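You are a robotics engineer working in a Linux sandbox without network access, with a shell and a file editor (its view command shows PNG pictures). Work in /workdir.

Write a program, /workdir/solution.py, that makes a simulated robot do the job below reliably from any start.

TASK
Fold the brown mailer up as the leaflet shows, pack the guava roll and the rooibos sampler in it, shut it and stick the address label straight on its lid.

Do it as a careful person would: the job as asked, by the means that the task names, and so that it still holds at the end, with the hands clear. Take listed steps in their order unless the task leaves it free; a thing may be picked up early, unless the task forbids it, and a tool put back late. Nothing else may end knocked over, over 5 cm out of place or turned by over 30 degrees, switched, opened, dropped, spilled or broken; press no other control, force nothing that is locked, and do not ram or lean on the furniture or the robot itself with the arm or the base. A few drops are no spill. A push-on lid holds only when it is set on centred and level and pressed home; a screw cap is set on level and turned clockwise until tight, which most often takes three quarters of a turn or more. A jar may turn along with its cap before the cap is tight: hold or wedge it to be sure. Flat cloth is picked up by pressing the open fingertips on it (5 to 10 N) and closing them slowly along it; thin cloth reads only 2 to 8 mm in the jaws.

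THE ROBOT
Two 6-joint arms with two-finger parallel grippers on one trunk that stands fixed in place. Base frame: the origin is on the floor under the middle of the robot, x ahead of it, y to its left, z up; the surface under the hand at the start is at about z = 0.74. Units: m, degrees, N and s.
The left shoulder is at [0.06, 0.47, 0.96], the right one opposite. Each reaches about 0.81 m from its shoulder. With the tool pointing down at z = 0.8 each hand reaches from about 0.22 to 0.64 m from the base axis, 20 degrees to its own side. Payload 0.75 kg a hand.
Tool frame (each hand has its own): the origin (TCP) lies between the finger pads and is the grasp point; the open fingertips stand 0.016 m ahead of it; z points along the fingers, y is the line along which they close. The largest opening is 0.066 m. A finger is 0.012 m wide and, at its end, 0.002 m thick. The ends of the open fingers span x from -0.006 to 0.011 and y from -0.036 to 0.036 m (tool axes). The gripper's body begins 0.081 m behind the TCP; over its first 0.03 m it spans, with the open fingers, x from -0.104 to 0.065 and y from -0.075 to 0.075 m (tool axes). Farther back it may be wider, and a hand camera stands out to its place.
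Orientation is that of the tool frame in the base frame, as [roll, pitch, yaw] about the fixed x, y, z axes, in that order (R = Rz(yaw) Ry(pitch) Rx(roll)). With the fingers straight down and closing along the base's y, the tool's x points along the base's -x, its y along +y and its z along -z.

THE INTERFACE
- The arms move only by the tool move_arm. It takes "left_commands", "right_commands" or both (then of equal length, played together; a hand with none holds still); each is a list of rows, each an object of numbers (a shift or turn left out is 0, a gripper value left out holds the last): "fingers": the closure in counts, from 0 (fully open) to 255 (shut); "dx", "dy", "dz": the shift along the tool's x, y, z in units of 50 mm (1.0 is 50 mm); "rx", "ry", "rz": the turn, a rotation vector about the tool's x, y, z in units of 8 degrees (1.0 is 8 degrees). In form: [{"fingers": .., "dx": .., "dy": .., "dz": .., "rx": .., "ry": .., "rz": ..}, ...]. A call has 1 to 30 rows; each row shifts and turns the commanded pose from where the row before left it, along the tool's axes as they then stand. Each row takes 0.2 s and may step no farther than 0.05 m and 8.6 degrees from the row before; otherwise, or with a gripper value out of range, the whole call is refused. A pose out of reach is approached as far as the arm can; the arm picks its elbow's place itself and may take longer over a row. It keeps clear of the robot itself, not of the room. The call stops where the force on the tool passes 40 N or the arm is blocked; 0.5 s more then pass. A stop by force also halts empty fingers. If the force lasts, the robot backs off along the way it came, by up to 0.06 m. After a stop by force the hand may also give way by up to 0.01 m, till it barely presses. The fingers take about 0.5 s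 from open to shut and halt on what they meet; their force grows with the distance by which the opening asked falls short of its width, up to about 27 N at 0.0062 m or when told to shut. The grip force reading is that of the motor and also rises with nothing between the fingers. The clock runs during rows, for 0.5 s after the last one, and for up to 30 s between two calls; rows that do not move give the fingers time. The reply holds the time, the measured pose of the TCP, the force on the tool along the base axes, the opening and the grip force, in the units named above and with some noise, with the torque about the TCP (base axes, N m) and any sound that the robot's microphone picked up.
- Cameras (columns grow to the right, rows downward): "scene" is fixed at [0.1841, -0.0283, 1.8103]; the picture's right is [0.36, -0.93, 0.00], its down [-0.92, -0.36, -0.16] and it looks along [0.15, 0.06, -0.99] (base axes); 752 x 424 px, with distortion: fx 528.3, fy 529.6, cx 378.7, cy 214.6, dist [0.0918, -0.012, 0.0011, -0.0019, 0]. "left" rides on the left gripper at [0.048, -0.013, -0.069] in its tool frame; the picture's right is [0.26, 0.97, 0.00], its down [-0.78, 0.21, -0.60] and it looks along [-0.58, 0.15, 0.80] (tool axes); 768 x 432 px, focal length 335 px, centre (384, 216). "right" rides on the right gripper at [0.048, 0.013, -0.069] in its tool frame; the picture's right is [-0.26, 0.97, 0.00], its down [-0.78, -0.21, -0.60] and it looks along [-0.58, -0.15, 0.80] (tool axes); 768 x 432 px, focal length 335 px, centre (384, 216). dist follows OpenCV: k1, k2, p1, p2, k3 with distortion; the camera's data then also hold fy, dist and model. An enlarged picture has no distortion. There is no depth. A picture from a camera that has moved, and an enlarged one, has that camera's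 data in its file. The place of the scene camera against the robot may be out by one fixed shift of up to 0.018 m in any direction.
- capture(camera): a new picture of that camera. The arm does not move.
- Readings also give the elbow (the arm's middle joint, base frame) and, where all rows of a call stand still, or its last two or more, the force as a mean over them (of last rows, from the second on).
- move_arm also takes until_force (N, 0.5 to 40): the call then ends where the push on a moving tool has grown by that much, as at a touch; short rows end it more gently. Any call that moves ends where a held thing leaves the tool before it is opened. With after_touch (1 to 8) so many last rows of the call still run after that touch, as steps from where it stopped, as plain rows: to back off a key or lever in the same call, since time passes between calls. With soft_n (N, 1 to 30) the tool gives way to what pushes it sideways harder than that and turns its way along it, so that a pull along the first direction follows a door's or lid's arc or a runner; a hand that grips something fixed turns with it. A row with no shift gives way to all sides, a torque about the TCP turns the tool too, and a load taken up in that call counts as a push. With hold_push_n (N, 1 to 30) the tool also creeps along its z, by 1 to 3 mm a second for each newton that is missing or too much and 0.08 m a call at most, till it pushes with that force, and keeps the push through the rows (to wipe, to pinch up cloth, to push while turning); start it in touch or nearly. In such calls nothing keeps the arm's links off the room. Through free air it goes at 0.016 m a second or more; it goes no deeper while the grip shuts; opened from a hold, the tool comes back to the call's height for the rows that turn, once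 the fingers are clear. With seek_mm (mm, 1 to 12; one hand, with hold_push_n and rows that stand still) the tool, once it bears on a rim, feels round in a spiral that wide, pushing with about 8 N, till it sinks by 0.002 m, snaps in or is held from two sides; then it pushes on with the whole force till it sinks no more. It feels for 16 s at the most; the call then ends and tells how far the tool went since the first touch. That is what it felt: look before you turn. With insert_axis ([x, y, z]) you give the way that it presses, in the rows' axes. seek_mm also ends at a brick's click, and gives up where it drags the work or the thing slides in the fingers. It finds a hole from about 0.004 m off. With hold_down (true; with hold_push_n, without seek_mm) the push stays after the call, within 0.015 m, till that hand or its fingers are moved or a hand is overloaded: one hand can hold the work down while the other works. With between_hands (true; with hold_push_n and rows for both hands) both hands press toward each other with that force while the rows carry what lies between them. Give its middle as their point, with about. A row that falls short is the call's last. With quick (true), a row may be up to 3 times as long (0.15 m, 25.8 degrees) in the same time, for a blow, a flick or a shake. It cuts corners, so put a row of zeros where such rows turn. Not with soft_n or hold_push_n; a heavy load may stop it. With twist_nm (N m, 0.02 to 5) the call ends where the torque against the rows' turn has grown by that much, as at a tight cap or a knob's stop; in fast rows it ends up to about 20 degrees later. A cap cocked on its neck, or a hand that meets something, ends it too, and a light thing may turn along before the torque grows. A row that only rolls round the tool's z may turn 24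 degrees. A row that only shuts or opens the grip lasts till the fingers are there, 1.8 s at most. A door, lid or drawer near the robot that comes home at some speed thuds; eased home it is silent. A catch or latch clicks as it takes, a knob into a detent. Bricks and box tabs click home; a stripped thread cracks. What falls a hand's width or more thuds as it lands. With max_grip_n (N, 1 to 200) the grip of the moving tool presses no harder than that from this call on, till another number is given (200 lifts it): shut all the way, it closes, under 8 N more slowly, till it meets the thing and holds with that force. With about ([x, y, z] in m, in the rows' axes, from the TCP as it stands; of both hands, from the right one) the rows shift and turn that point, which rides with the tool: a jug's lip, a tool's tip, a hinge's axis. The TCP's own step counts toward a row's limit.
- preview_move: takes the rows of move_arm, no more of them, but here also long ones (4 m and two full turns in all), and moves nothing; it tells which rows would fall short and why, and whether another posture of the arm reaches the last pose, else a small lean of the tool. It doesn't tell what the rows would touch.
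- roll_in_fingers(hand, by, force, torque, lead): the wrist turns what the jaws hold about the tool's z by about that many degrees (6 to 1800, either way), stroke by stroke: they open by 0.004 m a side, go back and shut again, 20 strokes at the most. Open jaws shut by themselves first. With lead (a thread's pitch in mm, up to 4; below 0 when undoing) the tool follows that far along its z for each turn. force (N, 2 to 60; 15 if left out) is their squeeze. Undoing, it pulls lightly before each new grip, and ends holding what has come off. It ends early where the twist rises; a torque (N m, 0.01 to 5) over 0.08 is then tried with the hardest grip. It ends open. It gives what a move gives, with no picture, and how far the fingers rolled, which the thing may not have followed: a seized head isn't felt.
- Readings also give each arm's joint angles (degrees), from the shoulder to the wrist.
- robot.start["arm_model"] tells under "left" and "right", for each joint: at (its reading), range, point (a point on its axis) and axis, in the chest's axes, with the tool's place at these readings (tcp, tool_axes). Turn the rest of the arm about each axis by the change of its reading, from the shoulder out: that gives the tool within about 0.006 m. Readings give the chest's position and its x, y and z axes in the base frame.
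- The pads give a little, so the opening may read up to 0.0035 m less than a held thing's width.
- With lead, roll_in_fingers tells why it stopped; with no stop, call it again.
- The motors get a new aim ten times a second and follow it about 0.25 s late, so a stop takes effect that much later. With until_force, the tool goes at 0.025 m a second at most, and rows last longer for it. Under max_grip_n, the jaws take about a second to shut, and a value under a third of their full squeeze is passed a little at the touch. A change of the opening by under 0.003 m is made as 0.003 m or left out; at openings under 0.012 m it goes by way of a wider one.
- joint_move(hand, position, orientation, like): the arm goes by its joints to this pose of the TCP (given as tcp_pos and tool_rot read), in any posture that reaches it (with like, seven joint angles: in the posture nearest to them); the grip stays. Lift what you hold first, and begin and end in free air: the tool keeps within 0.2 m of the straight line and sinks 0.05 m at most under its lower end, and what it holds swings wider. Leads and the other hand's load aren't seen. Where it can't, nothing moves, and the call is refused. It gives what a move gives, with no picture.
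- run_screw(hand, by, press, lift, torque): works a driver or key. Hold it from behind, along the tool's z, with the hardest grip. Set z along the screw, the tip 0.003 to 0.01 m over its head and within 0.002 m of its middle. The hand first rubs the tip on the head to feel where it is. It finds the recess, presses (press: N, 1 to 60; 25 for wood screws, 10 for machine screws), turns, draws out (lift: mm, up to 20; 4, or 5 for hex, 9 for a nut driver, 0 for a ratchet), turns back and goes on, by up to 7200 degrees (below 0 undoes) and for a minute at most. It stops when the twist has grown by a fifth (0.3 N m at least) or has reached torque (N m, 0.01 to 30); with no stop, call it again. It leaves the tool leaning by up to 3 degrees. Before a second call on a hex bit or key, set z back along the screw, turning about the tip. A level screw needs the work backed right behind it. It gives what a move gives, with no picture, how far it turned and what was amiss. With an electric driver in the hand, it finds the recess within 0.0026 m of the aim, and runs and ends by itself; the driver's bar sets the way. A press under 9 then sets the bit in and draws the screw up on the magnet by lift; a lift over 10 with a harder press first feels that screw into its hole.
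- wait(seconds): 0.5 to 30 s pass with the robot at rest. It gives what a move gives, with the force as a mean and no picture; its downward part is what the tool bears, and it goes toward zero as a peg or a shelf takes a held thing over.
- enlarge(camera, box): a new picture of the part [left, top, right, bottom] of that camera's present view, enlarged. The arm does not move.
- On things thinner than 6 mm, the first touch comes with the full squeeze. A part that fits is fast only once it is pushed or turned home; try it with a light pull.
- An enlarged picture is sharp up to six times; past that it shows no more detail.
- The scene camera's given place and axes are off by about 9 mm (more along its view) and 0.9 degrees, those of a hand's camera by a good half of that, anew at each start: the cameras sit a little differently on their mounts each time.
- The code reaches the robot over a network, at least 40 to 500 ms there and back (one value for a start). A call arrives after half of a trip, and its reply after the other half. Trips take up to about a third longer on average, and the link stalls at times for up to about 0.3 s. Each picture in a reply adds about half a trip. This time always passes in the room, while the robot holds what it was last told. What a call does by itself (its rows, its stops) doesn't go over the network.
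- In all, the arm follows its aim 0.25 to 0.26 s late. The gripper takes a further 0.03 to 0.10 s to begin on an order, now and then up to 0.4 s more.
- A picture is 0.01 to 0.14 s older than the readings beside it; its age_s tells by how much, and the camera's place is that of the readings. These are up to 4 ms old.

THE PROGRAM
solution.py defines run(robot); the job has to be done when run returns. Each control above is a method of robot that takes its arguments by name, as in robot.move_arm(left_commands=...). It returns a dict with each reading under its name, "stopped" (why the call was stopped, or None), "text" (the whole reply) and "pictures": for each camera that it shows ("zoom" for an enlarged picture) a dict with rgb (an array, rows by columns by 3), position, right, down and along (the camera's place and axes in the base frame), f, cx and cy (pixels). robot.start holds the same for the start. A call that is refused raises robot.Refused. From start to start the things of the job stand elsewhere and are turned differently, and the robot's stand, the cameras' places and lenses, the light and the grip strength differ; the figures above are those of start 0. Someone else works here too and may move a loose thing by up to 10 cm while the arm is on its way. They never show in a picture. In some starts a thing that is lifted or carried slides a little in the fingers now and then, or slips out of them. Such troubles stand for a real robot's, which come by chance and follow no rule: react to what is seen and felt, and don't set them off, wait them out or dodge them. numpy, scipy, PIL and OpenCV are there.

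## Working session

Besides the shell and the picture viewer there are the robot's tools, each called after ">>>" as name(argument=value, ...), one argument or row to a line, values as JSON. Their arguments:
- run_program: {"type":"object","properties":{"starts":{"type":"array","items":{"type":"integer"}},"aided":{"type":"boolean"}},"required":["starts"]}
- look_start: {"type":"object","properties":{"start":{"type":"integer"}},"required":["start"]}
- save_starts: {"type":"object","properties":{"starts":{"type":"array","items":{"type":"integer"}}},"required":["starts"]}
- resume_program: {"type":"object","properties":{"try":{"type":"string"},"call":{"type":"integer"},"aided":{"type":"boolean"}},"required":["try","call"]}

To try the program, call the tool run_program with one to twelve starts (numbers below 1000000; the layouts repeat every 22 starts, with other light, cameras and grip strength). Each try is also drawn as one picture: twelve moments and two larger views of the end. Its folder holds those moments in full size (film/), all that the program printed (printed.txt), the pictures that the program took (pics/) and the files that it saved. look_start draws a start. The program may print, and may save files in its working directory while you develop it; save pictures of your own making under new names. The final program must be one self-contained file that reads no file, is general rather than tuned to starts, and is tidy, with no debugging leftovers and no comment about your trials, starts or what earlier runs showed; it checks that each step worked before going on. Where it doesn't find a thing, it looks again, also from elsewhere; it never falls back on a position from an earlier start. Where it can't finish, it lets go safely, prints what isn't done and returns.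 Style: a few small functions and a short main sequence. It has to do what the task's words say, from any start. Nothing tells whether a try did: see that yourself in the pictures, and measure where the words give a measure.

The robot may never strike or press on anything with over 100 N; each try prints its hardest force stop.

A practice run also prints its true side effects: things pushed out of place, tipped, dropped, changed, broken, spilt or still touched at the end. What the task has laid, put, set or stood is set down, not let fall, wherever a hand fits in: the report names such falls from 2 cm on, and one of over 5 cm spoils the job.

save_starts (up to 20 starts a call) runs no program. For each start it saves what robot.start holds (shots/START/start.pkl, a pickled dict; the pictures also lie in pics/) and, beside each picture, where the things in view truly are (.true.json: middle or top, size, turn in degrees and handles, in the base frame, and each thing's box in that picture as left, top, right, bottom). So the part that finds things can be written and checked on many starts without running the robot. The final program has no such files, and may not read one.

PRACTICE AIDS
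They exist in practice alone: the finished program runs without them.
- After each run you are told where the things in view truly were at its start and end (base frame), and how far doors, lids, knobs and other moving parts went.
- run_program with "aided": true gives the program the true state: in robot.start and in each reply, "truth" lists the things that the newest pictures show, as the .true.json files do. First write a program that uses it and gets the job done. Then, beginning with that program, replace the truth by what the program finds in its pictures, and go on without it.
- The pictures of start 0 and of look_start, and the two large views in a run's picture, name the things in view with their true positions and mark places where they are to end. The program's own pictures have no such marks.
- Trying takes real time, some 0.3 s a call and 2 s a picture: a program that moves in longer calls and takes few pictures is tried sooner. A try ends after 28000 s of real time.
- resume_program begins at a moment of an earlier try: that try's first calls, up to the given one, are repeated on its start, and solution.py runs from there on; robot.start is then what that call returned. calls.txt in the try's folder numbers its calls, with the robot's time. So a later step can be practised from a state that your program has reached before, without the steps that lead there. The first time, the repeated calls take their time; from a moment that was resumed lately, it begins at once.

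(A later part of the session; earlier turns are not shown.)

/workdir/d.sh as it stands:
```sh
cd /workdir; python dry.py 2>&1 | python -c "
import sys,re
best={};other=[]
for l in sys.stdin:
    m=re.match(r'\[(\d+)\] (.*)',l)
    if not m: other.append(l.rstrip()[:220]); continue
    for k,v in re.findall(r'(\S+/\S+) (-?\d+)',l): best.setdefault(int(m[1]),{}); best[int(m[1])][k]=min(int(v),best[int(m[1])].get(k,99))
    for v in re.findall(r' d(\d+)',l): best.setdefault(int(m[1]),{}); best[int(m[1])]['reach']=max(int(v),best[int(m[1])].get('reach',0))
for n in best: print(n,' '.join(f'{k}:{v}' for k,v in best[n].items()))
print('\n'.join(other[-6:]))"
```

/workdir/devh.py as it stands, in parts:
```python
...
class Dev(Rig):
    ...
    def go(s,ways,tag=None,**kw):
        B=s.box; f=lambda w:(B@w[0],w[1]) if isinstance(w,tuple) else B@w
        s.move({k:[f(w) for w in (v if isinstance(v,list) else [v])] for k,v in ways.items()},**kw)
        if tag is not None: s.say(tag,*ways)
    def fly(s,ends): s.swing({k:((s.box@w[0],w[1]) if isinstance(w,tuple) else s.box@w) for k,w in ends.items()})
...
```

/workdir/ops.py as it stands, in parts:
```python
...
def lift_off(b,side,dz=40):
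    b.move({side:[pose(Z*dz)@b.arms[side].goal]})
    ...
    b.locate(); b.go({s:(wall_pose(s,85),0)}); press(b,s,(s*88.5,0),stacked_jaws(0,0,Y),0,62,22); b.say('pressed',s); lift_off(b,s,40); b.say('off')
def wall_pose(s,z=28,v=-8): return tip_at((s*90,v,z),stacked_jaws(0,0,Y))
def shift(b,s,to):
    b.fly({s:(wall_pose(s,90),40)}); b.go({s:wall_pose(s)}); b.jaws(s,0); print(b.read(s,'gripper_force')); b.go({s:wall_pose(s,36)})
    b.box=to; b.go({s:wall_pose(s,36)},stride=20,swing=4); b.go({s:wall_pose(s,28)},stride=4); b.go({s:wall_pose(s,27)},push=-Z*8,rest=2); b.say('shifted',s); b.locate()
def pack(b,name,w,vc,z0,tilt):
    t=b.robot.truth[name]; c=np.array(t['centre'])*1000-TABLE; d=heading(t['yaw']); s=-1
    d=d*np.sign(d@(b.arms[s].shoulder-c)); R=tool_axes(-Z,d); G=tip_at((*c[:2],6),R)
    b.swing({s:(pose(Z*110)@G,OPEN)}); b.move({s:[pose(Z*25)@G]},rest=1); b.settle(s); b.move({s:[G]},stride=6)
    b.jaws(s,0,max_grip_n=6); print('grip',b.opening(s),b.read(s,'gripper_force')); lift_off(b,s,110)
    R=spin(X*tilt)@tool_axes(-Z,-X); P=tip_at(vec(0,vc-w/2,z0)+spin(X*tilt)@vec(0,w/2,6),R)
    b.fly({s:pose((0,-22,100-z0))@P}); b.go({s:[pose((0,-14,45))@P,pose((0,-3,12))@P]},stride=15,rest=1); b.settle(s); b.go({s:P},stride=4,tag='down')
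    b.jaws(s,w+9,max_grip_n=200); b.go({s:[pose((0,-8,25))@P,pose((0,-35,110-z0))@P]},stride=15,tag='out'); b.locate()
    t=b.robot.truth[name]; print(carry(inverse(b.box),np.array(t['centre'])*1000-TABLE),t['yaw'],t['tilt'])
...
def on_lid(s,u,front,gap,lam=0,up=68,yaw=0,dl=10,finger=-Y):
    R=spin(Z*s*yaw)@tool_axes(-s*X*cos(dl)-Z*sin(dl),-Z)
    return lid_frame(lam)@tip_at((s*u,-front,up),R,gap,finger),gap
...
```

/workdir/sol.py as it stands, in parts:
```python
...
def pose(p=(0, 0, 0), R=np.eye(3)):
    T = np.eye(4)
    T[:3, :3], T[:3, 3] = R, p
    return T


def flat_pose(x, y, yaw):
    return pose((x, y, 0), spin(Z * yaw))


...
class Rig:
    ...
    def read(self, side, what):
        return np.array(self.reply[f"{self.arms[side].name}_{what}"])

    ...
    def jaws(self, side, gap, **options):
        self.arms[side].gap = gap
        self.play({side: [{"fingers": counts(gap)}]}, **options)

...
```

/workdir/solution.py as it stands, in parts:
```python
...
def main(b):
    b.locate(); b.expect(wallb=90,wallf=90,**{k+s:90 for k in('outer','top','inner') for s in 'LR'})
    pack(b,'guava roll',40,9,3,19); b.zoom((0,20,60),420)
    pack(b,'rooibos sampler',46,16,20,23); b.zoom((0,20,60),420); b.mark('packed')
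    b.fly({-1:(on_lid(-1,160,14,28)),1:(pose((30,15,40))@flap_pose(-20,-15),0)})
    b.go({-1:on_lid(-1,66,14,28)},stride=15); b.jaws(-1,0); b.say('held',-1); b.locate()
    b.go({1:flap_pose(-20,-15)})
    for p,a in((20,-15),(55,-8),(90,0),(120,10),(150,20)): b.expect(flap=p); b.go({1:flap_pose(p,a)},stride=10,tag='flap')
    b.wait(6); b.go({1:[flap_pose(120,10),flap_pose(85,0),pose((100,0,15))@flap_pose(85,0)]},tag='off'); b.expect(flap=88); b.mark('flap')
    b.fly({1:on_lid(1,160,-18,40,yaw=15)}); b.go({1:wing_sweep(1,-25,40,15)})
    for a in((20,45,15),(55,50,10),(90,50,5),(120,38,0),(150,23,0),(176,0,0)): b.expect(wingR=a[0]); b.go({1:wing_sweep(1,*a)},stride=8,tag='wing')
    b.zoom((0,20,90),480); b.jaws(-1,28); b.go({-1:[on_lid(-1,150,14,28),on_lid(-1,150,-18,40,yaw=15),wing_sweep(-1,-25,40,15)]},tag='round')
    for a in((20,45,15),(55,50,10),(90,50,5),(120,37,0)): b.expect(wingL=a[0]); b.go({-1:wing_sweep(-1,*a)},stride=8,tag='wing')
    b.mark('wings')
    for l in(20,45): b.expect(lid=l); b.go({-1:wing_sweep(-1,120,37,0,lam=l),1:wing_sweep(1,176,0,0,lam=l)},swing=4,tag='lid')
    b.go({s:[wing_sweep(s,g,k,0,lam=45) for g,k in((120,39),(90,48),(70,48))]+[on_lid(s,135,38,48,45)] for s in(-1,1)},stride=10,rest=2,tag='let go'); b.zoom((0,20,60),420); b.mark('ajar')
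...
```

```bash
cd /workdir && cat dry.py check.py; for f in v/s_back.py v/s_front.py v/s_ears.py v/s_side.py; do echo "## $f"; cat $f; done; for r in 039 046 048; do echo "## $r"; cat runs/${r}_start21/solution.py; done
```

```text
"""dry run of solution.py on a perfect fake robot with clearance reports. usage: dry.py [ck]"""
import sys,pickle,os
sys.path.insert(0,'/workdir')
import devh; from devh import *
import check
class Fake:
    class Refused(Exception): pass
    def __init__(s,ck):
        r=pickle.load(open('/workdir/shots/21/start.pkl','rb')); s.r=dict(r); s.T={}
        import json,glob; s.r['truth']=json.load(open(glob.glob('/workdir/shots/21/pics/*scene.true.json')[0]))['things']
        if ck:
            n,arms,tr=pickle.load(open(f'/workdir/ck/{ck}.pkl','rb')); s.r['truth']=list(tr.values())
        s.start=s.r
    def move_arm(s,**k): return s.r
    def wait(s,**k): return s.r
    def joint_move(s,**k): return s.r
class Dry(Dev):
    assume={}
    def move(s,ways,**kw):
        tr=s.track(ways,kw.get('stride',30),kw.get('swing',7)); n=len(next(iter(tr.values()))); I=inverse(s.box)
        s.pending=getattr(s,'pending',[])+[{k:((I@tr[k][i][0],tr[k][i][1]) if k in tr else (I@s.arms[k].goal,s.arms[k].gap)) for k in s.arms} for i in sorted({n-1,n//2,n//4,3*n//4}-{0})]
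        try: Rig.move(s,ways,**kw)
        except Trouble as e:
            for i in range(n):
                for k in tr:
                    try: s.arms[k].joints_for(tr[k][i][0])
                    except Trouble:
                        print('FAIL step',i,'of',n,(I@tr[k][i][0])[:3,3],e)
                        try: print(s.arms[k].solve(tr[k][i][0]))
                        except Trouble: pass
                        import traceback; print([l.strip() for l in traceback.format_stack() if 'solution.py' in l or 'ops.py' in l]); sys.exit()
            print('FAIL',e); raise
        s.moved=list(ways); s.flush(os.environ.get('ALL'))
    def flush(s,all_):
        import io,contextlib,traceback
        line=[f.lineno for f in traceback.extract_stack() if f.filename.endswith('solution.py')][-1:]
        for hs in s.pending:
            o=io.StringIO()
            with contextlib.redirect_stdout(o): check.report(str(line),s.box,s.assume,hs)
            t=o.getvalue().strip().split(' | ')[1].split(', '); w=[x for x in t if '/' in x and not(x[0]==('L' if -1 not in s.moved else 'R' if 1 not in s.moved else '') and '/R.' not in x)]
            d=max([int(x.split(' d')[1].split()[0]) if '!!' not in x else 999 for x in t if x[1]==':'])
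            if all_: print(o.getvalue().strip())
            elif w or d>592: print(line,', '.join(w),f'd{d}' if d>592 else '')
        s.pending=[]
    def say(s,*a): pass
    def zoom(s,*a): pass
    def snap(s,*a): pass
    def mark(s,*a): pass
    def save(s): pass
    def opening(s,k): return 2
    def where(s,k): return s.arms[k].goal if s.arms[k].goal is not None else Rig.where(s,k)
    def locate(s): return s.box if hasattr(s,'box') else Dev.locate(s)
    def expect(s,**a): s.assume={**s.assume,**{NAMES[k]:v for k,v in a.items()}}
NAMES={check.nm(k):k for k in PANELS}
devh.Dev=Dry
import solution
solution.run(Fake(getattr(solution,'CK',None)))
"""dev: clearances and sketches"""
from sol import *
np.set_printoptions(suppress=True,linewidth=200,precision=1)
def hexa(a,b,step=5):
    """surface points of a solid between two rectangles (x0,x1,y0,y1,z)"""
    P=[]; n=int(abs(a[4]-b[4])/step)+2
    for k,t in enumerate(np.linspace(0,1,n)):
        x0,x1,y0,y1,z=np.array(a)*(1-t)+np.array(b)*t
        xs=np.linspace(x0,x1,int(abs(x1-x0)/step)+2); ys=np.linspace(y0,y1,int(abs(y1-y0)/step)+2)
        P+=[(x,y,z) for i,x in enumerate(xs) for j,y in enumerate(ys) if k in(0,n-1) or i in(0,len(xs)-1) or j in(0,len(ys)-1)]
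    return np.array(P,float)
def bx(x0,x1,y0,y1,z0,z1,step=7): return hexa((x0,x1,y0,y1,z0),(x0,x1,y0,y1,z1),step)
_F=np.vstack([hexa((-1,9,0,2,15.5),(-28,28,0,26,-55),3),hexa((-22,22,0,26,-55),(-22,22,0,26,-72),6)])
_B={s:{'rail':bx(-20,20,-75,75,-72,-100),'cam':bx(22,62,s*13-13,s*13+13,-62,-95),'d405':np.vstack([bx(-110,-60,-21,21,-97,-140),bx(-60,-35,-18,18,-115,-137)]),'body':bx(-37,20,-30,30,-100,-135),'wrist':bx(-28,28,-28,28,-135,-228,10)} for s in(-1,1)}
def cloud(side,T,gap,arm=None):
    d={'f+':_F+[0,gap/2,0],'f-':(_F+[0,gap/2,0])*[1,-1,1],**_B[side]}
    d={k:carry(T,v) for k,v in d.items()}
    if arm is not None:
        pts=arm.chain(arm.solve(T))[0]; R=tool_axes(pts[4]-pts[2],Z+X*.01); d['fore']=carry(pose(pts[4],R),bx(-30,30,-32,32,20,-300,14))
    return d
def panel_dist(P,name,T):
    Q=carry(inverse(T),P); poly=np.array(PANELS[name][3],float); a=poly; e=np.roll(poly,-1,0)-a
    d=Q[:,None,:2]-a; t=np.clip((d*e).sum(2)/(e*e).sum(1),0,1); d2=np.linalg.norm(d-t[...,None]*e,axis=2).min(1)
    cr=((a[:,1]>Q[:,1:2])!=((a+e)[:,1]>Q[:,1:2]))&(Q[:,:1]<a[:,0]+e[:,0]*(Q[:,1:2]-a[:,1])/(e[:,1]+1e-9)); ins=cr.sum(1)%2==1
    dz=abs(Q[:,2]-1.5)-1.5
    return np.where(ins,np.where(dz<2,-np.minimum(d2,9)*(dz<0)+np.maximum(dz,0),dz),np.hypot(d2,np.maximum(dz,0)))
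def nm(k): return k if isinstance(k,str) else k[0]+''.join(('L' if x<0 else 'R') if i==0 and k[0]!='wall' else ('f' if x<0 else 'b') for i,x in enumerate(k[1:]))
ARMS={s:Arm(s) for s in(-1,1)}
OBST={'feeder':(flat_pose(319,-340,-119),(60,59,76)),'label':(flat_pose(282,-319,-119),(30,41,76)),'guava':(flat_pose(374,287,177),(63,20,17)),'rooibos':(flat_pose(407,420,110),(48,23,18))}
def box_dist(P,T,h):
    Q=carry(inverse(T),P); Q[:,:2]=abs(Q[:,:2]); return np.linalg.norm(np.maximum(Q-h,0),axis=1).min()
def report(tag,B,angles,hands,lim=12):
    """hands: side -> (T in box frame, gap)"""
    from scipy.spatial import cKDTree
    out=[]; C={}
    for s,(T,g) in hands.items():
        n='LR'[s>0]
        try: q=ARMS[s].joints_for(B@T); pts=ARMS[s].chain(q)[0]; out.append(f'{n}: d{np.linalg.norm(pts[4]-pts[0]):.0f} q{np.round(q[3:]).astype(int)}')
        except Trouble as e: out.append(f'{n}: !!{e}'); C[s]=cloud(s,B@T,g); continue
        C[s]=cloud(s,B@T,g,ARMS[s])
    PP=panel_poses(angles)
    for s in C:
        n='LR'[s>0]
        for k,P in C[s].items():
            if k[0]!='f' or k=='fore':
                if P[:,2].min()<lim+3: out.append(f'{n}.{k}/table {P[:,2].min():.0f}')
            d=np.hypot(np.maximum(P[:,0]-190,0),np.maximum(P[:,2]-93,0)).min()
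            if d<lim+15: out.append(f'{n}.{k}/plate {d:.0f}')
            for o,(T,h) in OBST.items():
                d=box_dist(P,T,h)
                if d<lim+5: out.append(f'{n}.{k}/{o} {d:.0f}')
            for name in PANELS:
                if np.allclose(PP[name],np.eye(4)): continue
                d=panel_dist(P,name,B@PP[name]).min()
                if d<lim: out.append(f'{n}.{k}/{nm(name)} {d:.0f}')
    if len(C)==2:
        best=min((cKDTree(P).query(Q)[0].min(),a,b) for a,P in C[-1].items() for b,Q in C[1].items())
        if best[0]<lim+20: out.append(f'L.{best[1]}/R.{best[2]} {best[0]:.0f}')
    print(tag,'|',', '.join(out))
def extent(B,side,T,gap,h):
    P=np.vstack(list(cloud(side,B@T,gap,ARMS[side]).values())); return carry(inverse(B),P[P[:,2]<h])
## v/s_back.py
import sys; sys.path.insert(0,'/workdir')
from ops import *
def main(b):
    R1=level_jaws(150,40)
    b.fly({1:(tip_at((35,185,100),R1),0),-1:tip_at((-145,180,100),stacked_jaws(0,8,-Y))})
    b.zoom((-50,100,40),450); b.locate()
    press(b,1,(35,185),R1,0,4.5); b.locate()
    edge_lift(b,-1,(-82.3,185),-X,50,-Y,1.5)
    R=stacked_jaws(0,52,Y); H=vec(-82.3,185,1.5); P=lambda t,r:tip_at(arc(H,-X,t,r),R,OPEN,-X)
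    lift_off(b,-1,60); b.fly({-1:pose(Z*70)@P(15,68)}); b.go({-1:[P(15,68),P(4,62)]}); b.go({-1:P(2,42)},stride=6,tag='under')
    b.go({-1:[P(15,40),P(28,36),P(36,24)]},stride=6,tag='up')
    b.go({-1:(wing_pose(0,0,38,0),0)},stride=11,rest=2,tag='pinch')
    lift_off(b,1); b.fly({1:tip_at((205,0,70),level_jaws(0,0))}); press(b,1,(205,0),level_jaws(0,0),OPEN,3); b.say('held',1); b.locate(); b.mark('pinched')
    for w,l,g,dl in((15,12,28,5),(30,25,15,10),(60,52,0,14),(90,82,-4,14),(120,112,-8,14),(140,132,-8,14),(152,144,-8,14)):
        b.go({-1:wing_pose(w,l,g,dl)},tag=f'{w} {l} {g}',stride=15)
    b.zoom((-50,20,40),520)
    b.wait(8); b.say('wait')
    b.go({-1:[wing_pose(w,l,-8,14) for w,l in((140,132),(120,112),(105,97),(90,84))]},tag='back')
    b.jaws(-1,25); b.go({-1:wing_pose(90,84,0,14,d=85)},tag='out',rest=3)
    b.zoom((-50,60,40),450); b.mark('backwall')
run=runner(main)
## v/s_front.py
import sys; sys.path.insert(0,'/workdir')
from ops import *
CK='preset'
def main(b):
    b.locate()
    b.go({-1:[wing_pose(*a) for a in((30,25,15,10),(60,56,0,14),(90,86,-4,14),(120,116,-8,14),(140,134,-8,14),(152,144,-8,14))]},tag='over',stride=15)
    b.wait(30); b.say('wait')
    b.go({-1:[wing_pose(w,l,-4,14) for w,l in((140,134),(120,116),(105,102),(88,87))]},tag='back')
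    lift_off(b,1,110); W=wing_pose(86,86,0,14); b.go({-1:pose(Z*18)@W}); b.box=flat_pose(430,0,-90)
    b.go({-1:pose(Z*18)@W},tag='carried',stride=20); b.go({-1:W},stride=6,rest=2)
    b.jaws(-1,25); b.go({-1:wing_pose(86,86,0,14,d=85)},tag='out',rest=3); b.locate()
    b.expect(wallb=84,wallf=21)
    RH=level_jaws(0,45); R=stacked_jaws(110,40,X); P=lambda t,r,dz=0:tip_at(arc(vec(-60,-56.6,1.5+dz),-Y,t,r,1.5),R,OPEN,-Y)
    b.fly({-1:(tip_at((-160,10,70),RH),0),1:P(10,66,70)})
    press(b,-1,(-104,18),RH,0,3,20); b.locate(); b.mark('front0'); b.expect(wallf=0)
    b.go({1:[P(8,68)]}); b.go({1:P(8,50)},stride=6,tag='under')
    for t,r in((30,47),(60,47),(90,47),(120,47),(140,47),(158,47)): b.go({1:P(t,r)},stride=8,tag=f'{t}')
    b.zoom((0,-30,20),480); b.wait(30); b.say('wait')
    b.go({1:[P(125,48),P(100,52),P(75,56),P(70,90)]},stride=12,rest=3,tag='off'); b.mark('walls'); b.zoom((0,-30,20),480)
run=runner(main,CK)
## v/s_ears.py
import sys; sys.path.insert(0,'/workdir')
from ops import *
CK='walls'
def ear_pose(s,e,phi,az,tilt,roll,z,r=44):
    R=level_jaws(90+s*(90-az),tilt)@spin(Z*roll*-s)
    return tip_at(vec(s*90,e*57.5,z)+r*vec(s*cos(phi),-e*sin(phi),0)+5*vec(s*sin(phi),e*cos(phi),0),R)
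EAR={1:((-20,-22,48,0,12),(20,-10,50,0,13),(55,4,52,0,16),(90,5,52,0,19),(125,9,52,0,17),(160,15,52,0,15)),-1:((-20,26,46,0,11),(20,22,46,0,12),(55,16,46,0,16),(90,10,46,0,19),(125,0,46,0,16),(160,-12,48,0,12))}
def main(b):
    b.locate(); b.expect(wallb=82,wallf=85,wingL=8); RH=stacked_jaws(180,20,Y)
    lift_off(b,1,70); lift_off(b,-1,15); b.go({-1:tip_at((-170,10,60),level_jaws(0,45))})
    b.fly({1:(tip_at((50,-12,90),RH),0)}); press(b,1,(35,-12),RH,0,3,14); b.locate()
    for e in(1,-1):
        P=[ear_pose(-1,e,*a) for a in EAR[e]]
        b.go({-1:[pose((-30,0,30))@P[0],P[0]]},tag='at')
        for p,a in zip(P[1:],EAR[e][1:]): b.expect(**{'earL'+'fb'[e>0]:a[0]+8}); b.go({-1:p},stride=10,tag='ear')
        b.zoom((-40,0,30),400); b.wait(8); b.expect(**{'earL'+'fb'[e>0]:88})
        b.go({-1:[P[4],P[3],pose((-25,0,10))@P[3],tip_at((-160,0,75),level_jaws(10,48))]},stride=15,tag='off')
    b.zoom((-40,0,30),400); b.mark('earsL')
run=runner(main,CK)
## v/s_side.py
import sys; sys.path.insert(0,'/workdir')
from ops import *
CK='earsL'
def side_pose(s,a,be,r,tilt,gap,lead=False,dz=0,v=-8):
    out=X*s; p=arc(arc(arc(vec(s*93.3,v,1.5+dz),out,a,59.1),out,a+min(90,be*.7),6.8),out,a+be,r,1.5)
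    gap=min(gap,(96-s*p[0])/cos(tilt)) if be>60 else gap
    return tip_at(p,stacked_jaws(90+s*(90-.6*tilt),tilt,Y),gap,-out if lead else out),gap
def main(b):
    b.locate(); b.expect(wallb=78,wallf=82,wingL=8,earLf=93,earLb=93); RH=stacked_jaws(180,20,Y); s=-1
    lift_off(b,1,15); press(b,1,(62,-12),RH,0,3,16)
    R=level_jaws(-15,52); b.go({s:[tip_at((-165,105,125),R),tip_at((-112,105,122),R)]}); b.go({s:tip_at((-112,48,125),R)},stride=10,tag='lid')
    b.go({s:[tip_at((-112,80,125),R),tip_at((-160,80,125),R)]},tag='off')
    R=level_jaws(25,44); b.go({s:[tip_at((-140,-85,80),R),tip_at((-78,-80,48),R)]}); b.go({s:tip_at((-78,-55,48),R)},stride=6,tag='front')
    b.go({s:[tip_at((-78,-80,48),R),tip_at((-140,-85,80),R)]},tag='off'); b.expect(wallb=85,wallf=85)
    P=lambda *a:side_pose(s,*a)
    def go(*a,**k): b.expect(outerL=min(a[0],90),topL=a[1]/2,innerL=a[1]/2); b.go({s:P(*a)},tag=f'{a[:2]}',**k); print(*[l for l in b.reply['text'].split('\n') if 'sound' in l],end='')
    b.fly({s:P(20,0,76,8,66)}); b.locate()
    b.go({s:P(5,0,71,8,66)}); b.go({s:P(-.3,0,70,8,66)},stride=4); b.go({s:P(-.3,0,47,8,66)},stride=6)
    b.go({s:[P(*a) for a in((10,0,49,8,66),(25,0,51,10,66),(45,0,50,12,66),(70,0,47,14,66),(94,0,44,14,66))]},stride=10,tag='up'); b.wait(2)
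    b.go({s:[P(60,0,50,14,66),P(36,0,64,14,66)]},tag='off',stride=15,rest=2); b.expect(outerL=43)
    b.go({s:[pose((-20,0,25))@P(36,0,64,14,66)[0],pose((-15,0,45))@P(36,0,64,14,66,1)[0],pose((-15,0,0))@P(36,0,64,14,66,1)[0]]}); b.mark('prefold')
    b.go({s:[P(*a) for a in((50,0,50,15,66,1),(70,0,46,20,66,1),(90,0,42,25,66,1))]},stride=10,tag='up')
    for a in((91,30,42,25,66,1),(91,60,42,25,66,1,-2),(90,90,42,20,66,1,-4),(90,115,42,12,66,1,-8),(90,140,42,5,66,1,-11),(90,160,42,0,66,1,-13)): go(*a,stride=8)
    b.snap(s)
    go(90,180,42,0,8,1,-13,stride=4); b.jaws(s,0); b.say('shut',s); print(b.reply['text'])
    b.jaws(s,40); b.say('open'); lift_off(b,s,80); b.say('up'); b.snap(s); b.mark('sideL')
run=runner(main,CK)
## 039
import sys; sys.path.insert(0,'/workdir')
from ops import *
CK='pinched'
def swung(a): p=vec(0,-56.6,1.5); R=spin(X*a); return pose(p-R@p,R)
def main(b):
    b.locate(); RV=level_jaws(-90,0)
    lift_off(b,1,40); b.fly({1:(tip_at((-10,-72,50),RV),0)}); press(b,1,(-10,-72),RV,0,3,18); b.say('held',1)
    for a,g,dl in((8,30,3),(18,15,7),(30,5,10),(45,0,10),(50,0,10)): b.go({-1:swung(a)@wing_pose(0,0,g,dl)},tag=f'swing {a}',stride=15)
    b.zoom((-50,20,40),560); b.wait(3); b.say('wait')
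    b.go({-1:[swung(a)@wing_pose(0,0,g,dl) for a,g,dl in((35,3,10),(22,10,8))]},tag='back')
    lift_off(b,1,40); b.go({-1:swung(0)@wing_pose(8,8,28,5)},tag='flat')
    b.fly({1:(tip_at((205,0,70),level_jaws(0,0)),OPEN)}); b.zoom((-50,20,40),560); b.locate(); press(b,1,(205,0),level_jaws(0,0),OPEN,3,16); b.mark('preset')
    for w,l,g,dl in((30,25,15,10),(60,56,0,14),(90,86,-4,14),(120,116,-8,14),(140,134,-8,14),(152,144,-8,14)):
        b.go({-1:wing_pose(w,l,g,dl)},tag=f'{w} {l} {g}',stride=15)
    b.expect(wallb=142,lid=5)
    R=level_jaws(180,20); P=lambda t,r=48,dz=0:tip_at(arc(vec(30,56.6,1.5+dz),Y,t,r,3.5),R)
    lift_off(b,1,110); b.fly({1:(P(135,dz=60),0)}); b.go({1:P(135)},tag='over')
    for t in(145,153,160): b.go({1:P(t)},stride=3,tag=f'press {t}')
    b.zoom((-50,20,40),520); b.wait(8); b.say('wait',-1,1)
    b.go({1:[P(135),P(135,dz=70),tip_at((220,20,130),R)]},tag='off')
    b.go({-1:[wing_pose(w,l,-4,14) for w,l in((140,134),(120,116),(105,102),(88,86))]},tag='back')
    b.jaws(-1,25); b.go({-1:wing_pose(88,86,0,14,d=85)},tag='out',rest=3)
    b.zoom((-50,60,40),450); b.say('end'); b.mark('backwall')
run=runner(main,CK)
## 046
import sys; sys.path.insert(0,'/workdir')
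from ops import *
CK='sideL'
def main(b):
    b.locate(); b.expect(wallb=84,wallf=84,wingL=12,earLf=90,earLb=90,outerL=90,topL=90,innerL=90); RH=stacked_jaws(0,14,Y)
    lift_off(b,1,100); b.go({1:tip_at((150,-30,130),stacked_jaws(180,20,Y))})
    shift(b,-1,flat_pose(420,70,-90))
    ears(b,1); upright(b,1); b.mark('earsR'); roll(b,1); b.go({-1:wall_pose(-1)}); b.jaws(-1,40); lift_off(b,-1,80); b.mark('tray')
    b.fly({s:tip_at((s*230,-60,150),inward(s,20,40)) for s in(-1,1)}); b.zoom((0,20,60),420); b.snap(-1); b.snap(1)
run=runner(main,CK)
## 048
import sys; sys.path.insert(0,'/workdir')
from ops import *
CK='earsR'
def main(b):
    b.locate(); roll(b,1); b.mark('r160'); home(b,1); b.go({-1:wall_pose(-1)}); b.jaws(-1,40); lift_off(b,-1,80); b.locate()
    b.fly({1:tip_at((230,-60,150),inward(1,20,40))})
    for s in(-1,):
        b.go({s:(wall_pose(s,90),0)}); press(b,s,(s*89,-4),stacked_jaws(0,0,Y),0,62,22); b.say('pressed',s); lift_off(b,s,40); b.say('off')
    b.fly({s:tip_at((s*230,-60,150),inward(s,20,40)) for s in(-1,)}); b.zoom((0,20,60),420); b.last={}; b.say('end'); b.mark('tray')
run=runner(main,CK)
```

```bash
cd /workdir && python - <<'E'
s=open('solution.py').read()
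s=s.replace("    pack(b,'guava roll'","    shift(b,-1,flat_pose(365,20,-90)); b.go({-1:wall_pose(-1)}); b.jaws(-1,40); lift_off(b,-1,80)\n    pack(b,'guava roll'")
open('solution.py','w').write(s)
s=open('ops.py').read()
s=s.replace("    b.fly({s:pose((0,-22,100-z0))@P}); b.go({s:[pose((0,-14,45))@P","    b.fly({s:pose((-120,-45,100-z0))@P}); b.go({s:pose((0,-25,100-z0))@P}); b.go({s:[pose((0,-14,45))@P")
s=s.replace("pose((0,-35,110-z0))@P]},stride=15,tag='out')","pose((0,-35,110-z0))@P,pose((-120,-50,110-z0))@P]},stride=15,tag='out')")
open('ops.py','w').write(s)
E
sh d.sh
```

```text
6 L.cam/lid:9 L.cam/wingL:-9 L.f+/outerL:0 L.f+/topL:-3 L.f+/innerL:-9 L.f-/outerL:-9 L.f-/topL:-3 L.f-/innerL:2 L.f+/wingL:1 L.f-/wingL:6 L.rail/lid:7 L.rail/wingL:8 L.body/wingL:9
7 L.f+/wingL:2 L.rail/flap:2 L.f+/guava:13 L.f-/guava:13 L.rail/lid:7
8 L.f+/rooibos:10 L.f-/rooibos:10 L.rail/lid:8
11 R.f+/flap:12
12 R.f+/flap:-9 R.f-/flap:-9
15 R.f+/wingR:-9 R.f-/lid:-9 R.f-/wingR:-9 R.f+/lid:3
17 L.f-/wingL:-9 L.f+/lid:2 L.f+/wingL:2
[-267.    9.    8.] 177.0 0
grip 2 0.0
[-400.   42.    9.] 110.0 0
FAIL step 6 of 7 [-79.6  16.5 125.5] a pose is past a joint's stop of the left arm
[  29.3   35.9  118.2  116.2   67.7 -176.9]
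['File "/workdir/solution.py", line 19, in main\n    for l in(20,45): b.expect(lid=l); b.go({-1:wing_sweep(-1,120,37,0,lam=l),1:wing_sweep(1,176,0,0,lam=l)},swing=4,tag=\'lid\')', 'File "/workdir/dry.py", line 31, in mov
```

```bash
cd /workdir && sed -i 's/def wall_pose(s,z=28,v=-8)/def wall_pose(s,z=28,v=-18)/' ops.py && for p in "385,0" "380,-20" "395,0" "370,-30"; do sed -i "s/flat_pose([0-9]*,-\?[0-9]*,-90)/flat_pose($p,-90)/" solution.py; echo "== $p"; sh d.sh | grep -v -e '^grip' -e '^\[-' | cut -c1-200; done
```

```text
== 385,0
6 L.f+/outerL:1 L.f+/topL:-3 L.f+/innerL:-9 L.f-/outerL:-9 L.f-/topL:-3 L.f-/innerL:2 L.cam/wingL:3
7 L.f+/guava:13 L.f-/guava:13 L.rail/lid:7
8 L.f+/rooibos:10 L.f-/rooibos:10 L.rail/lid:8
11 R.f+/flap:12
12 R.f+/flap:-9 R.f-/flap:-9
15 R.f+/wingR:-9 R.f-/lid:-9 R.f-/wingR:-9 R.f+/lid:3
17 L.f-/wingL:-9 L.f+/lid:2 L.f+/wingL:2
19 L.f-/lid:7 L.f-/wingL:-9 R.f+/lid:-9 R.f+/wingR:-9 R.f-/lid:-9 R.f-/wingR:-9 R.f+/flap:12 L.f+/lid:2 L.f+/wingL:2 reach:999
FAIL step 1 of 8 [-79.6  13.1 122.3] a pose is past a joint's stop of the left arm
[  30.9   38.6  112.7  117.4   65.8 -178.3]
['File "/workdir/solution.py", line 19, in main\n    for l in(20,45): b.expect(lid=l); b.go({-1:wing_sweep(-1,120,37,0,lam=l),1:wing_sweep(1,176,0,0,lam=l)},swing=4,tag=\'lid\')', 'File "/workdir/dry.
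== 380,-20
6 L.f+/outerL:2 L.f+/topL:-3 L.f+/innerL:-9 L.f-/outerL:-9 L.f-/topL:-3 L.f-/innerL:2 L.cam/wingL:10
7 L.f+/wingL:11 L.rail/flap:10 L.f+/guava:13 L.f-/guava:13 L.d405/R.f+:22 L.rail/lid:7
8 L.f+/rooibos:10 L.f-/rooibos:10 L.d405/R.f+:20 L.rail/lid:8
9 R.f+/flap:6 R.f-/flap:6
11 R.f+/flap:12
12 R.f+/flap:-9 R.f-/flap:-9
15 R.f+/wingR:-9 R.f-/lid:-9 R.f-/wingR:-9 R.f+/lid:3
17 L.f-/wingL:-9 L.f+/lid:2 L.f+/wingL:2
19 L.f-/lid:8 L.f-/wingL:-9 R.f+/lid:-9 R.f+/wingR:-9 R.f-/lid:-9 R.f-/wingR:-9 L.f+/lid:2 L.f+/wingL:2 R.f+/flap:12 reach:999
FAIL step 1 of 8 [-79.6  13.1 122.3] a pose is past a joint's stop of the left arm
[  33.8   39.2  111.1  119.9   64.  -178.1]
['File "/workdir/solution.py", line 19, in main\n    for l in(20,45): b.expect(lid=l); b.go({-1:wing_sweep(-1,120,37,0,lam=l),1:wing_sweep(1,176,0,0,lam=l)},swing=4,tag=\'lid\')', 'File "/workdir/dry.
== 395,0
6 L.f+/outerL:1 L.f+/topL:-3 L.f+/innerL:-9 L.f-/outerL:-9 L.f-/topL:-3 L.f-/innerL:2 L.cam/wingL:7
7 L.f+/guava:13 L.f-/guava:13 L.rail/lid:7
8 L.f+/rooibos:10 L.f-/rooibos:10 L.rail/lid:8
11 R.f+/flap:12
12 R.f+/flap:-9 R.f-/flap:-9
15 R.f+/wingR:-9 R.f-/lid:-9 R.f-/wingR:-9 R.f+/lid:3
17 L.f-/wingL:-9 L.f+/lid:2 L.f+/wingL:2
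19 L.f-/lid:7 L.f-/wingL:-9 R.f+/lid:-9 R.f+/wingR:-9 R.f-/lid:-9 R.f-/wingR:-9 R.f+/flap:12 L.f+/lid:2 L.f+/wingL:2
FAIL step 1 of 8 [-79.6  13.1 122.3] a pose is past a joint's stop of the left arm
[  30.1   39.4  110.6  116.1   65.5 -176.9]
['File "/workdir/solution.py", line 19, in main\n    for l in(20,45): b.expect(lid=l); b.go({-1:wing_sweep(-1,120,37,0,lam=l),1:wing_sweep(1,176,0,0,lam=l)},swing=4,tag=\'lid\')', 'File "/workdir/dry.
== 370,-30
6 L.f+/outerL:2 L.f+/topL:-3 L.f+/innerL:-9 L.f-/outerL:-9 L.f-/topL:-3 L.f-/innerL:2 L.cam/wingL:8
7 L.f+/wingL:8 L.rail/flap:9 L.f+/guava:13 L.f-/guava:13 L.d405/R.rail:25 L.d405/R.f+:24 L.rail/lid:7
8 L.f+/rooibos:10 L.f-/rooibos:10 L.d405/R.rail:25 L.d405/R.f+:21 L.rail/lid:8
9 R.f+/flap:3 R.f-/flap:3
11 R.f+/flap:12
12 R.f+/flap:-9 R.f-/flap:-9
15 R.f+/wingR:-9 R.f-/lid:-9 R.f-/wingR:-9 R.f+/lid:3
17 L.f-/wingL:-9 L.f+/lid:2 L.f+/wingL:2
19 L.f-/lid:8 L.f-/wingL:-9 R.f+/lid:-9 R.f+/wingR:-9 R.f-/lid:-9 R.f-/wingR:-9 L.f+/lid:2 L.f+/wingL:2 R.f+/flap:12 reach:999
FAIL step 1 of 8 [-79.6  13.1 122.3] a pose is past a joint's stop of the left arm
[  35.9   39.   111.7  122.1   63.3 -179.1]
['File "/workdir/solution.py", line 19, in main\n    for l in(20,45): b.expect(lid=l); b.go({-1:wing_sweep(-1,120,37,0,lam=l),1:wing_sweep(1,176,0,0,lam=l)},swing=4,tag=\'lid\')', 'File "/workdir/dry.
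```

```bash
cd /workdir && sed -i 's/tool_axes(-s\*X\*cos(dl)-Z\*sin(dl),-Z)/tool_axes(-s*X*cos(dl)-Z*sin(dl),Z)/' ops.py && sed -i "s/flat_pose([0-9]*,-\?[0-9]*,-90)/flat_pose(375,20,-90)/" solution.py;  sh d.sh | grep -v -e '^grip' -e '^\[-' | cut -c1-200
```

```text
6 L.f+/outerL:0 L.f+/topL:-3 L.f+/innerL:-9 L.f-/outerL:-9 L.f-/topL:-3 L.f-/innerL:2 L.cam/wingL:1
7 L.f+/wingL:11 L.rail/flap:10 L.f+/guava:13 L.f-/guava:13 L.rail/lid:7
8 L.f+/rooibos:10 L.f-/rooibos:10 L.rail/lid:8
11 R.f+/flap:12
12 R.f+/flap:-9 R.f-/flap:-9
15 R.f-/wingR:-9 R.f+/lid:-9 R.f+/wingR:-9 R.f-/lid:3
17 L.f+/wingL:-9 L.f-/lid:2 L.f-/wingL:2
19 L.f+/lid:6 L.f+/wingL:-9 R.f+/lid:-9 R.f+/wingR:-9 R.f-/lid:-9 R.f-/wingR:-9 L.f-/lid:2 L.f-/wingL:2 L.d405/guava:9 L.f+/outerL:8 L.f+/topL:7 R.rail/earRf:7 L.f+/innerL:10 L.rail/earLf:11
20 L.f+/wingL:-9 L.f+/outerL:8 L.f+/topL:7 L.f+/innerL:10 L.f-/lid:4 L.f-/wingL:4 L.rail/earLf:11 L.d405/guava:1 R.f+/lid:4 R.f+/wingR:4 R.f-/outerR:8 R.f-/topR:7 R.f-/innerR:10 R.rail/earRf:11 R.wris
0.0
```

>>> resume_program(
  try="048_start21",
  call=183,
  aided=true,
)

```text
start 21: the program ran to its end; ended at 540 s after 65 calls; force stops 0; side effects: none; picture: runs/049_start21/film.png
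truly, at the start (base frame, m): brown mailer middle [0.325, -0.013, 0.741], turned -91.0 degrees; guava roll middle [0.374, 0.287, 0.748], turned 177.0 degrees; brown mailer inside top [0.329, -0.013, 0.743], turned -91.0 degrees; rooibos sampler middle [0.407, 0.42, 0.749], turned 110.0 degrees; address label middle [0.282, -0.319, 0.815], turned -119.0 degrees; brown mailer right outer wall middle [0.322, -0.136, 0.741], turned to -0.0 degrees (shut 90.0, open 0.0); brown mailer back wall middle [0.411, -0.015, 0.741], turned to -0.0 degrees (shut 90.0, open 0.0); brown mailer right back ear middle [0.407, -0.13, 0.741], turned to 0.0 degrees (shut 90.0, open 0.0); brown mailer right wall top middle [0.322, -0.169, 0.741], turned to 0.0 degrees (shut 90.0, open 0.0); brown mailer front wall middle [0.239, -0.011, 0.741], turned to 0.0 degrees (shut 90.0, open 0.0); brown mailer right front ear middle [0.238, -0.126, 0.741], turned to -0.0 degrees (shut 90.0, open 0.0); brown mailer right inner wall middle [0.321, -0.201, 0.741], turned to 0.0 degrees (shut 90.0, open 0.0); brown mailer right lid wing middle [0.494, -0.12, 0.741], turned to 0.0 degrees (shut 90.0, open 0.0); brown mailer lid middle [0.496, -0.017, 0.741], turned to -0.0 degrees (shut 90.0, open 0.0); brown mailer left outer wall middle [0.328, 0.11, 0.741], turned to -0.0 degrees (shut 90.0, open 0.0); brown mailer left back ear middle [0.412, 0.1, 0.741], turned to 0.0 degrees (shut 90.0, open 0.0)
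truly, at the end (base frame, m): brown mailer middle [0.356, 0.028, 0.741], turned -87.0 degrees; guava roll middle [0.369, 0.025, 0.751], turned 91.0 degrees; brown mailer inside top [0.36, 0.028, 0.743], turned -87.0 degrees; rooibos sampler middle [0.371, 0.027, 0.769], turned 92.0 degrees; address label middle [0.282, -0.319, 0.815], turned -119.0 degrees; brown mailer left lid wing middle [0.369, 0.117, 0.846], turned to 71.4 degrees (shut 90.0, open 0.0); brown mailer left wall top middle [0.352, 0.118, 0.801], turned to 81.7 degrees (shut 90.0, open 0.0); brown mailer right wall top middle [0.36, -0.063, 0.801], turned to 80.8 degrees (shut 90.0, open 0.0); brown mailer right lid wing middle [0.376, -0.049, 0.846], turned to 103.2 degrees (shut 90.0, open 0.0); brown mailer left outer wall middle [0.352, 0.121, 0.771], turned to 89.6 degrees (shut 90.0, open 0.0); brown mailer left inner wall middle [0.352, 0.114, 0.772], turned to 97.5 degrees (shut 90.0, open 0.0); brown mailer right outer wall middle [0.361, -0.066, 0.771], turned to 89.6 degrees (shut 90.0, open 0.0); brown mailer right inner wall middle [0.36, -0.059, 0.773], turned to 98.5 degrees (shut 90.0, open 0.0); brown mailer left front ear middle [0.32, 0.116, 0.77], turned to 89.5 degrees (shut 90.0, open 0.0); brown mailer right front ear middle [0.329, -0.064, 0.77], turned to 89.5 degrees (shut 90.0, open 0.0); brown mailer lid middle [0.393, 0.029, 0.852], turned to 18.7 degrees (shut 90.0, open 0.0)
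truly, parts that move: brown mailer right outer wall turns from 90 (shut) to 0 (open) degrees: -0 at the start, -0 to 90.4 on the way, 89.6 at the end; brown mailer back wall turns from 90 (shut) to 0 (open) degrees: -0 at the start, -0 to 90.9 on the way, 90.4 at the end; brown mailer right back ear turns from 90 (shut) to 0 (open) degrees: 0 at the start, 0 to 92.8 on the way, 89.5 at the end; brown mailer right wall top turns from 90 (shut) to 0 (open) degrees: 0 at the start, 0 to 98.4 on the way, 80.8 at the end; brown mailer front wall turns from 90 (shut) to 0 (open) degrees: 0 at the start, 0 to 91.3 on the way, 89.5 at the end; brown mailer right front ear turns from 90 (shut) to 0 (open) degrees: -0 at the start, -0 to 92.9 on the way, 89.5 at the end; brown mailer right inner wall turns from 90 (shut) to 0 (open) degrees: 0 at the start, 0 to 108.4 on the way, 98.5 at the end; brown mailer right lid wing turns from 90 (shut) to 0 (open) degrees: 0 at the start, 0 to 172 on the way, 103.2 at the end
33.2
[427] shifted L e[-1  3  3] F[ 1  4 13] g8 [-1  4  1] y-90 LLidG=5 LWT=83 LfE=90 LiW=98 LoW=90 RWT=81 RoW=90 bW=89 fW=91 lid@=89
grip 39.4 8.8
[452] down L e[ 0  0 -1] F[-13  -8   3] g39 [-1 -4  1] y-89 RbE=90 RfE=90 RiW=98
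[457] out L e[ 3 -1  0] F[13  7 -3] g49 [ -1 -10   1] y-88 fW=89
[ 3.3 11.9 11. ] 91.0 0
grip 45.1 7.5
[475] down L e[ 1  0 -1] F[-12  -7   4] g45 [0 0 1] y-88 
[480] out L e[ 2 -1  0] F[13  5 -3] g55 [-1 -2  1] y-89 
[ 1.4 15.  29. ] 92.0 0
CKPT packed 049_start21 call 217
[493] held L e[ 2  0 -1] F[-5 -9  6] g2 [0 0 1] y-88 
[495] flap R e[ 5  2 -4] F[-8 17 -3] g0 [ 0 -3  2] y-91 Tuck=6 lid@=91
[497] flap R e[6 6 8] F[-6 16  2] g0 [-1 -3  1] y-93 Lid=4 Tuck=15 bW=91 lid@=95
[498] flap R e[ 4  5 17] F[-4 13  6] g0 [-1 -3  1] y-93 Tuck=48
[499] flap R e[ 0 -1 19] F[-3  4  4] g0 [ 1 -5  2] y-91 Tuck=97 lid@=91
[500] flap R e[ 1 -5  3] F[0 0 6] g0 [ 2 -1  2] y-88 t1 Tuck=143
[509] off R e[ 5 -5 -3] F[-6  9 -5] g0 [ 2 -1  2] y-88 Tuck=84
CKPT flap 049_start21 call 229
[518] wing R e[ 2 -2 -1] F[-4 13 -9] g46 [ 0 -5  1] y-91 RLidG=11
[519] wing R e[ 4 -1  0] F[ 0 13 -8] g48 [-1 -6  1] y-92 RLidG=42
[520] wing R e[ 4 -1 -1] F[-2 12 -8] g48 [-1 -5  1] y-91 RLidG=85
[522] wing R e[ 5 -2 -2] F[-3 10 -9] g38 [ 0 -3  2] y-90 RLidG=117
[523] wing R e[3 0 0] F[ 9 -8  5] g21 [0 0 2] y-89 RLidG=150
[524] wing R e[5 3 0] F[ 13 -10   7] g6 [-3  1  2] y-90 RLidG=172 lid@=89
[527] round L e[ 0 -2 -3] F[ -4 -12   6] g40 [-7 -3  1] y-90 
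[529] wing L e[-1  0 -3] F[ 3 15 -8] g46 [-8 -4  1] y-89 LLidG=24
[530] wing L e[-3  3 -4] F[ -1  13 -10] g49 [-8 -4  1] y-89 LLidG=58
[532] wing L e[-2  0 -3] F[ 1 11 -8] g49 [-8 -5  1] y-89 LLidG=100
[533] wing L e[-2  0 -4] F[  1  10 -10] g37 [-8 -4  1] y-90 LLidG=129
CKPT wings 049_start21 call 244
[535] lid L e[ 0  1 -2] F[ 3  9 -8] g37 R e[ 2 -2  3] F[-5  8 -6] g6 [-7 -2  3] y-91 t1 LLidG=127 Lid=17 lid@=109
[537] lid L e[-1  0 -2] F[1 5 4] g37 R e[ 1 -4  3] F[-2  3  6] g6 [-7 -4  2] y-90 Lid=42 lid@=134
[540] let go L e[ 2 -1 -1] F[  3   8 -12] g48 R e[ 0 -5  1] F[-4  7 -9] g48 [ -5 -11   1] y-87 LLidG=71 RLidG=103 lid@=110
CKPT ajar 049_start21 call 248
```

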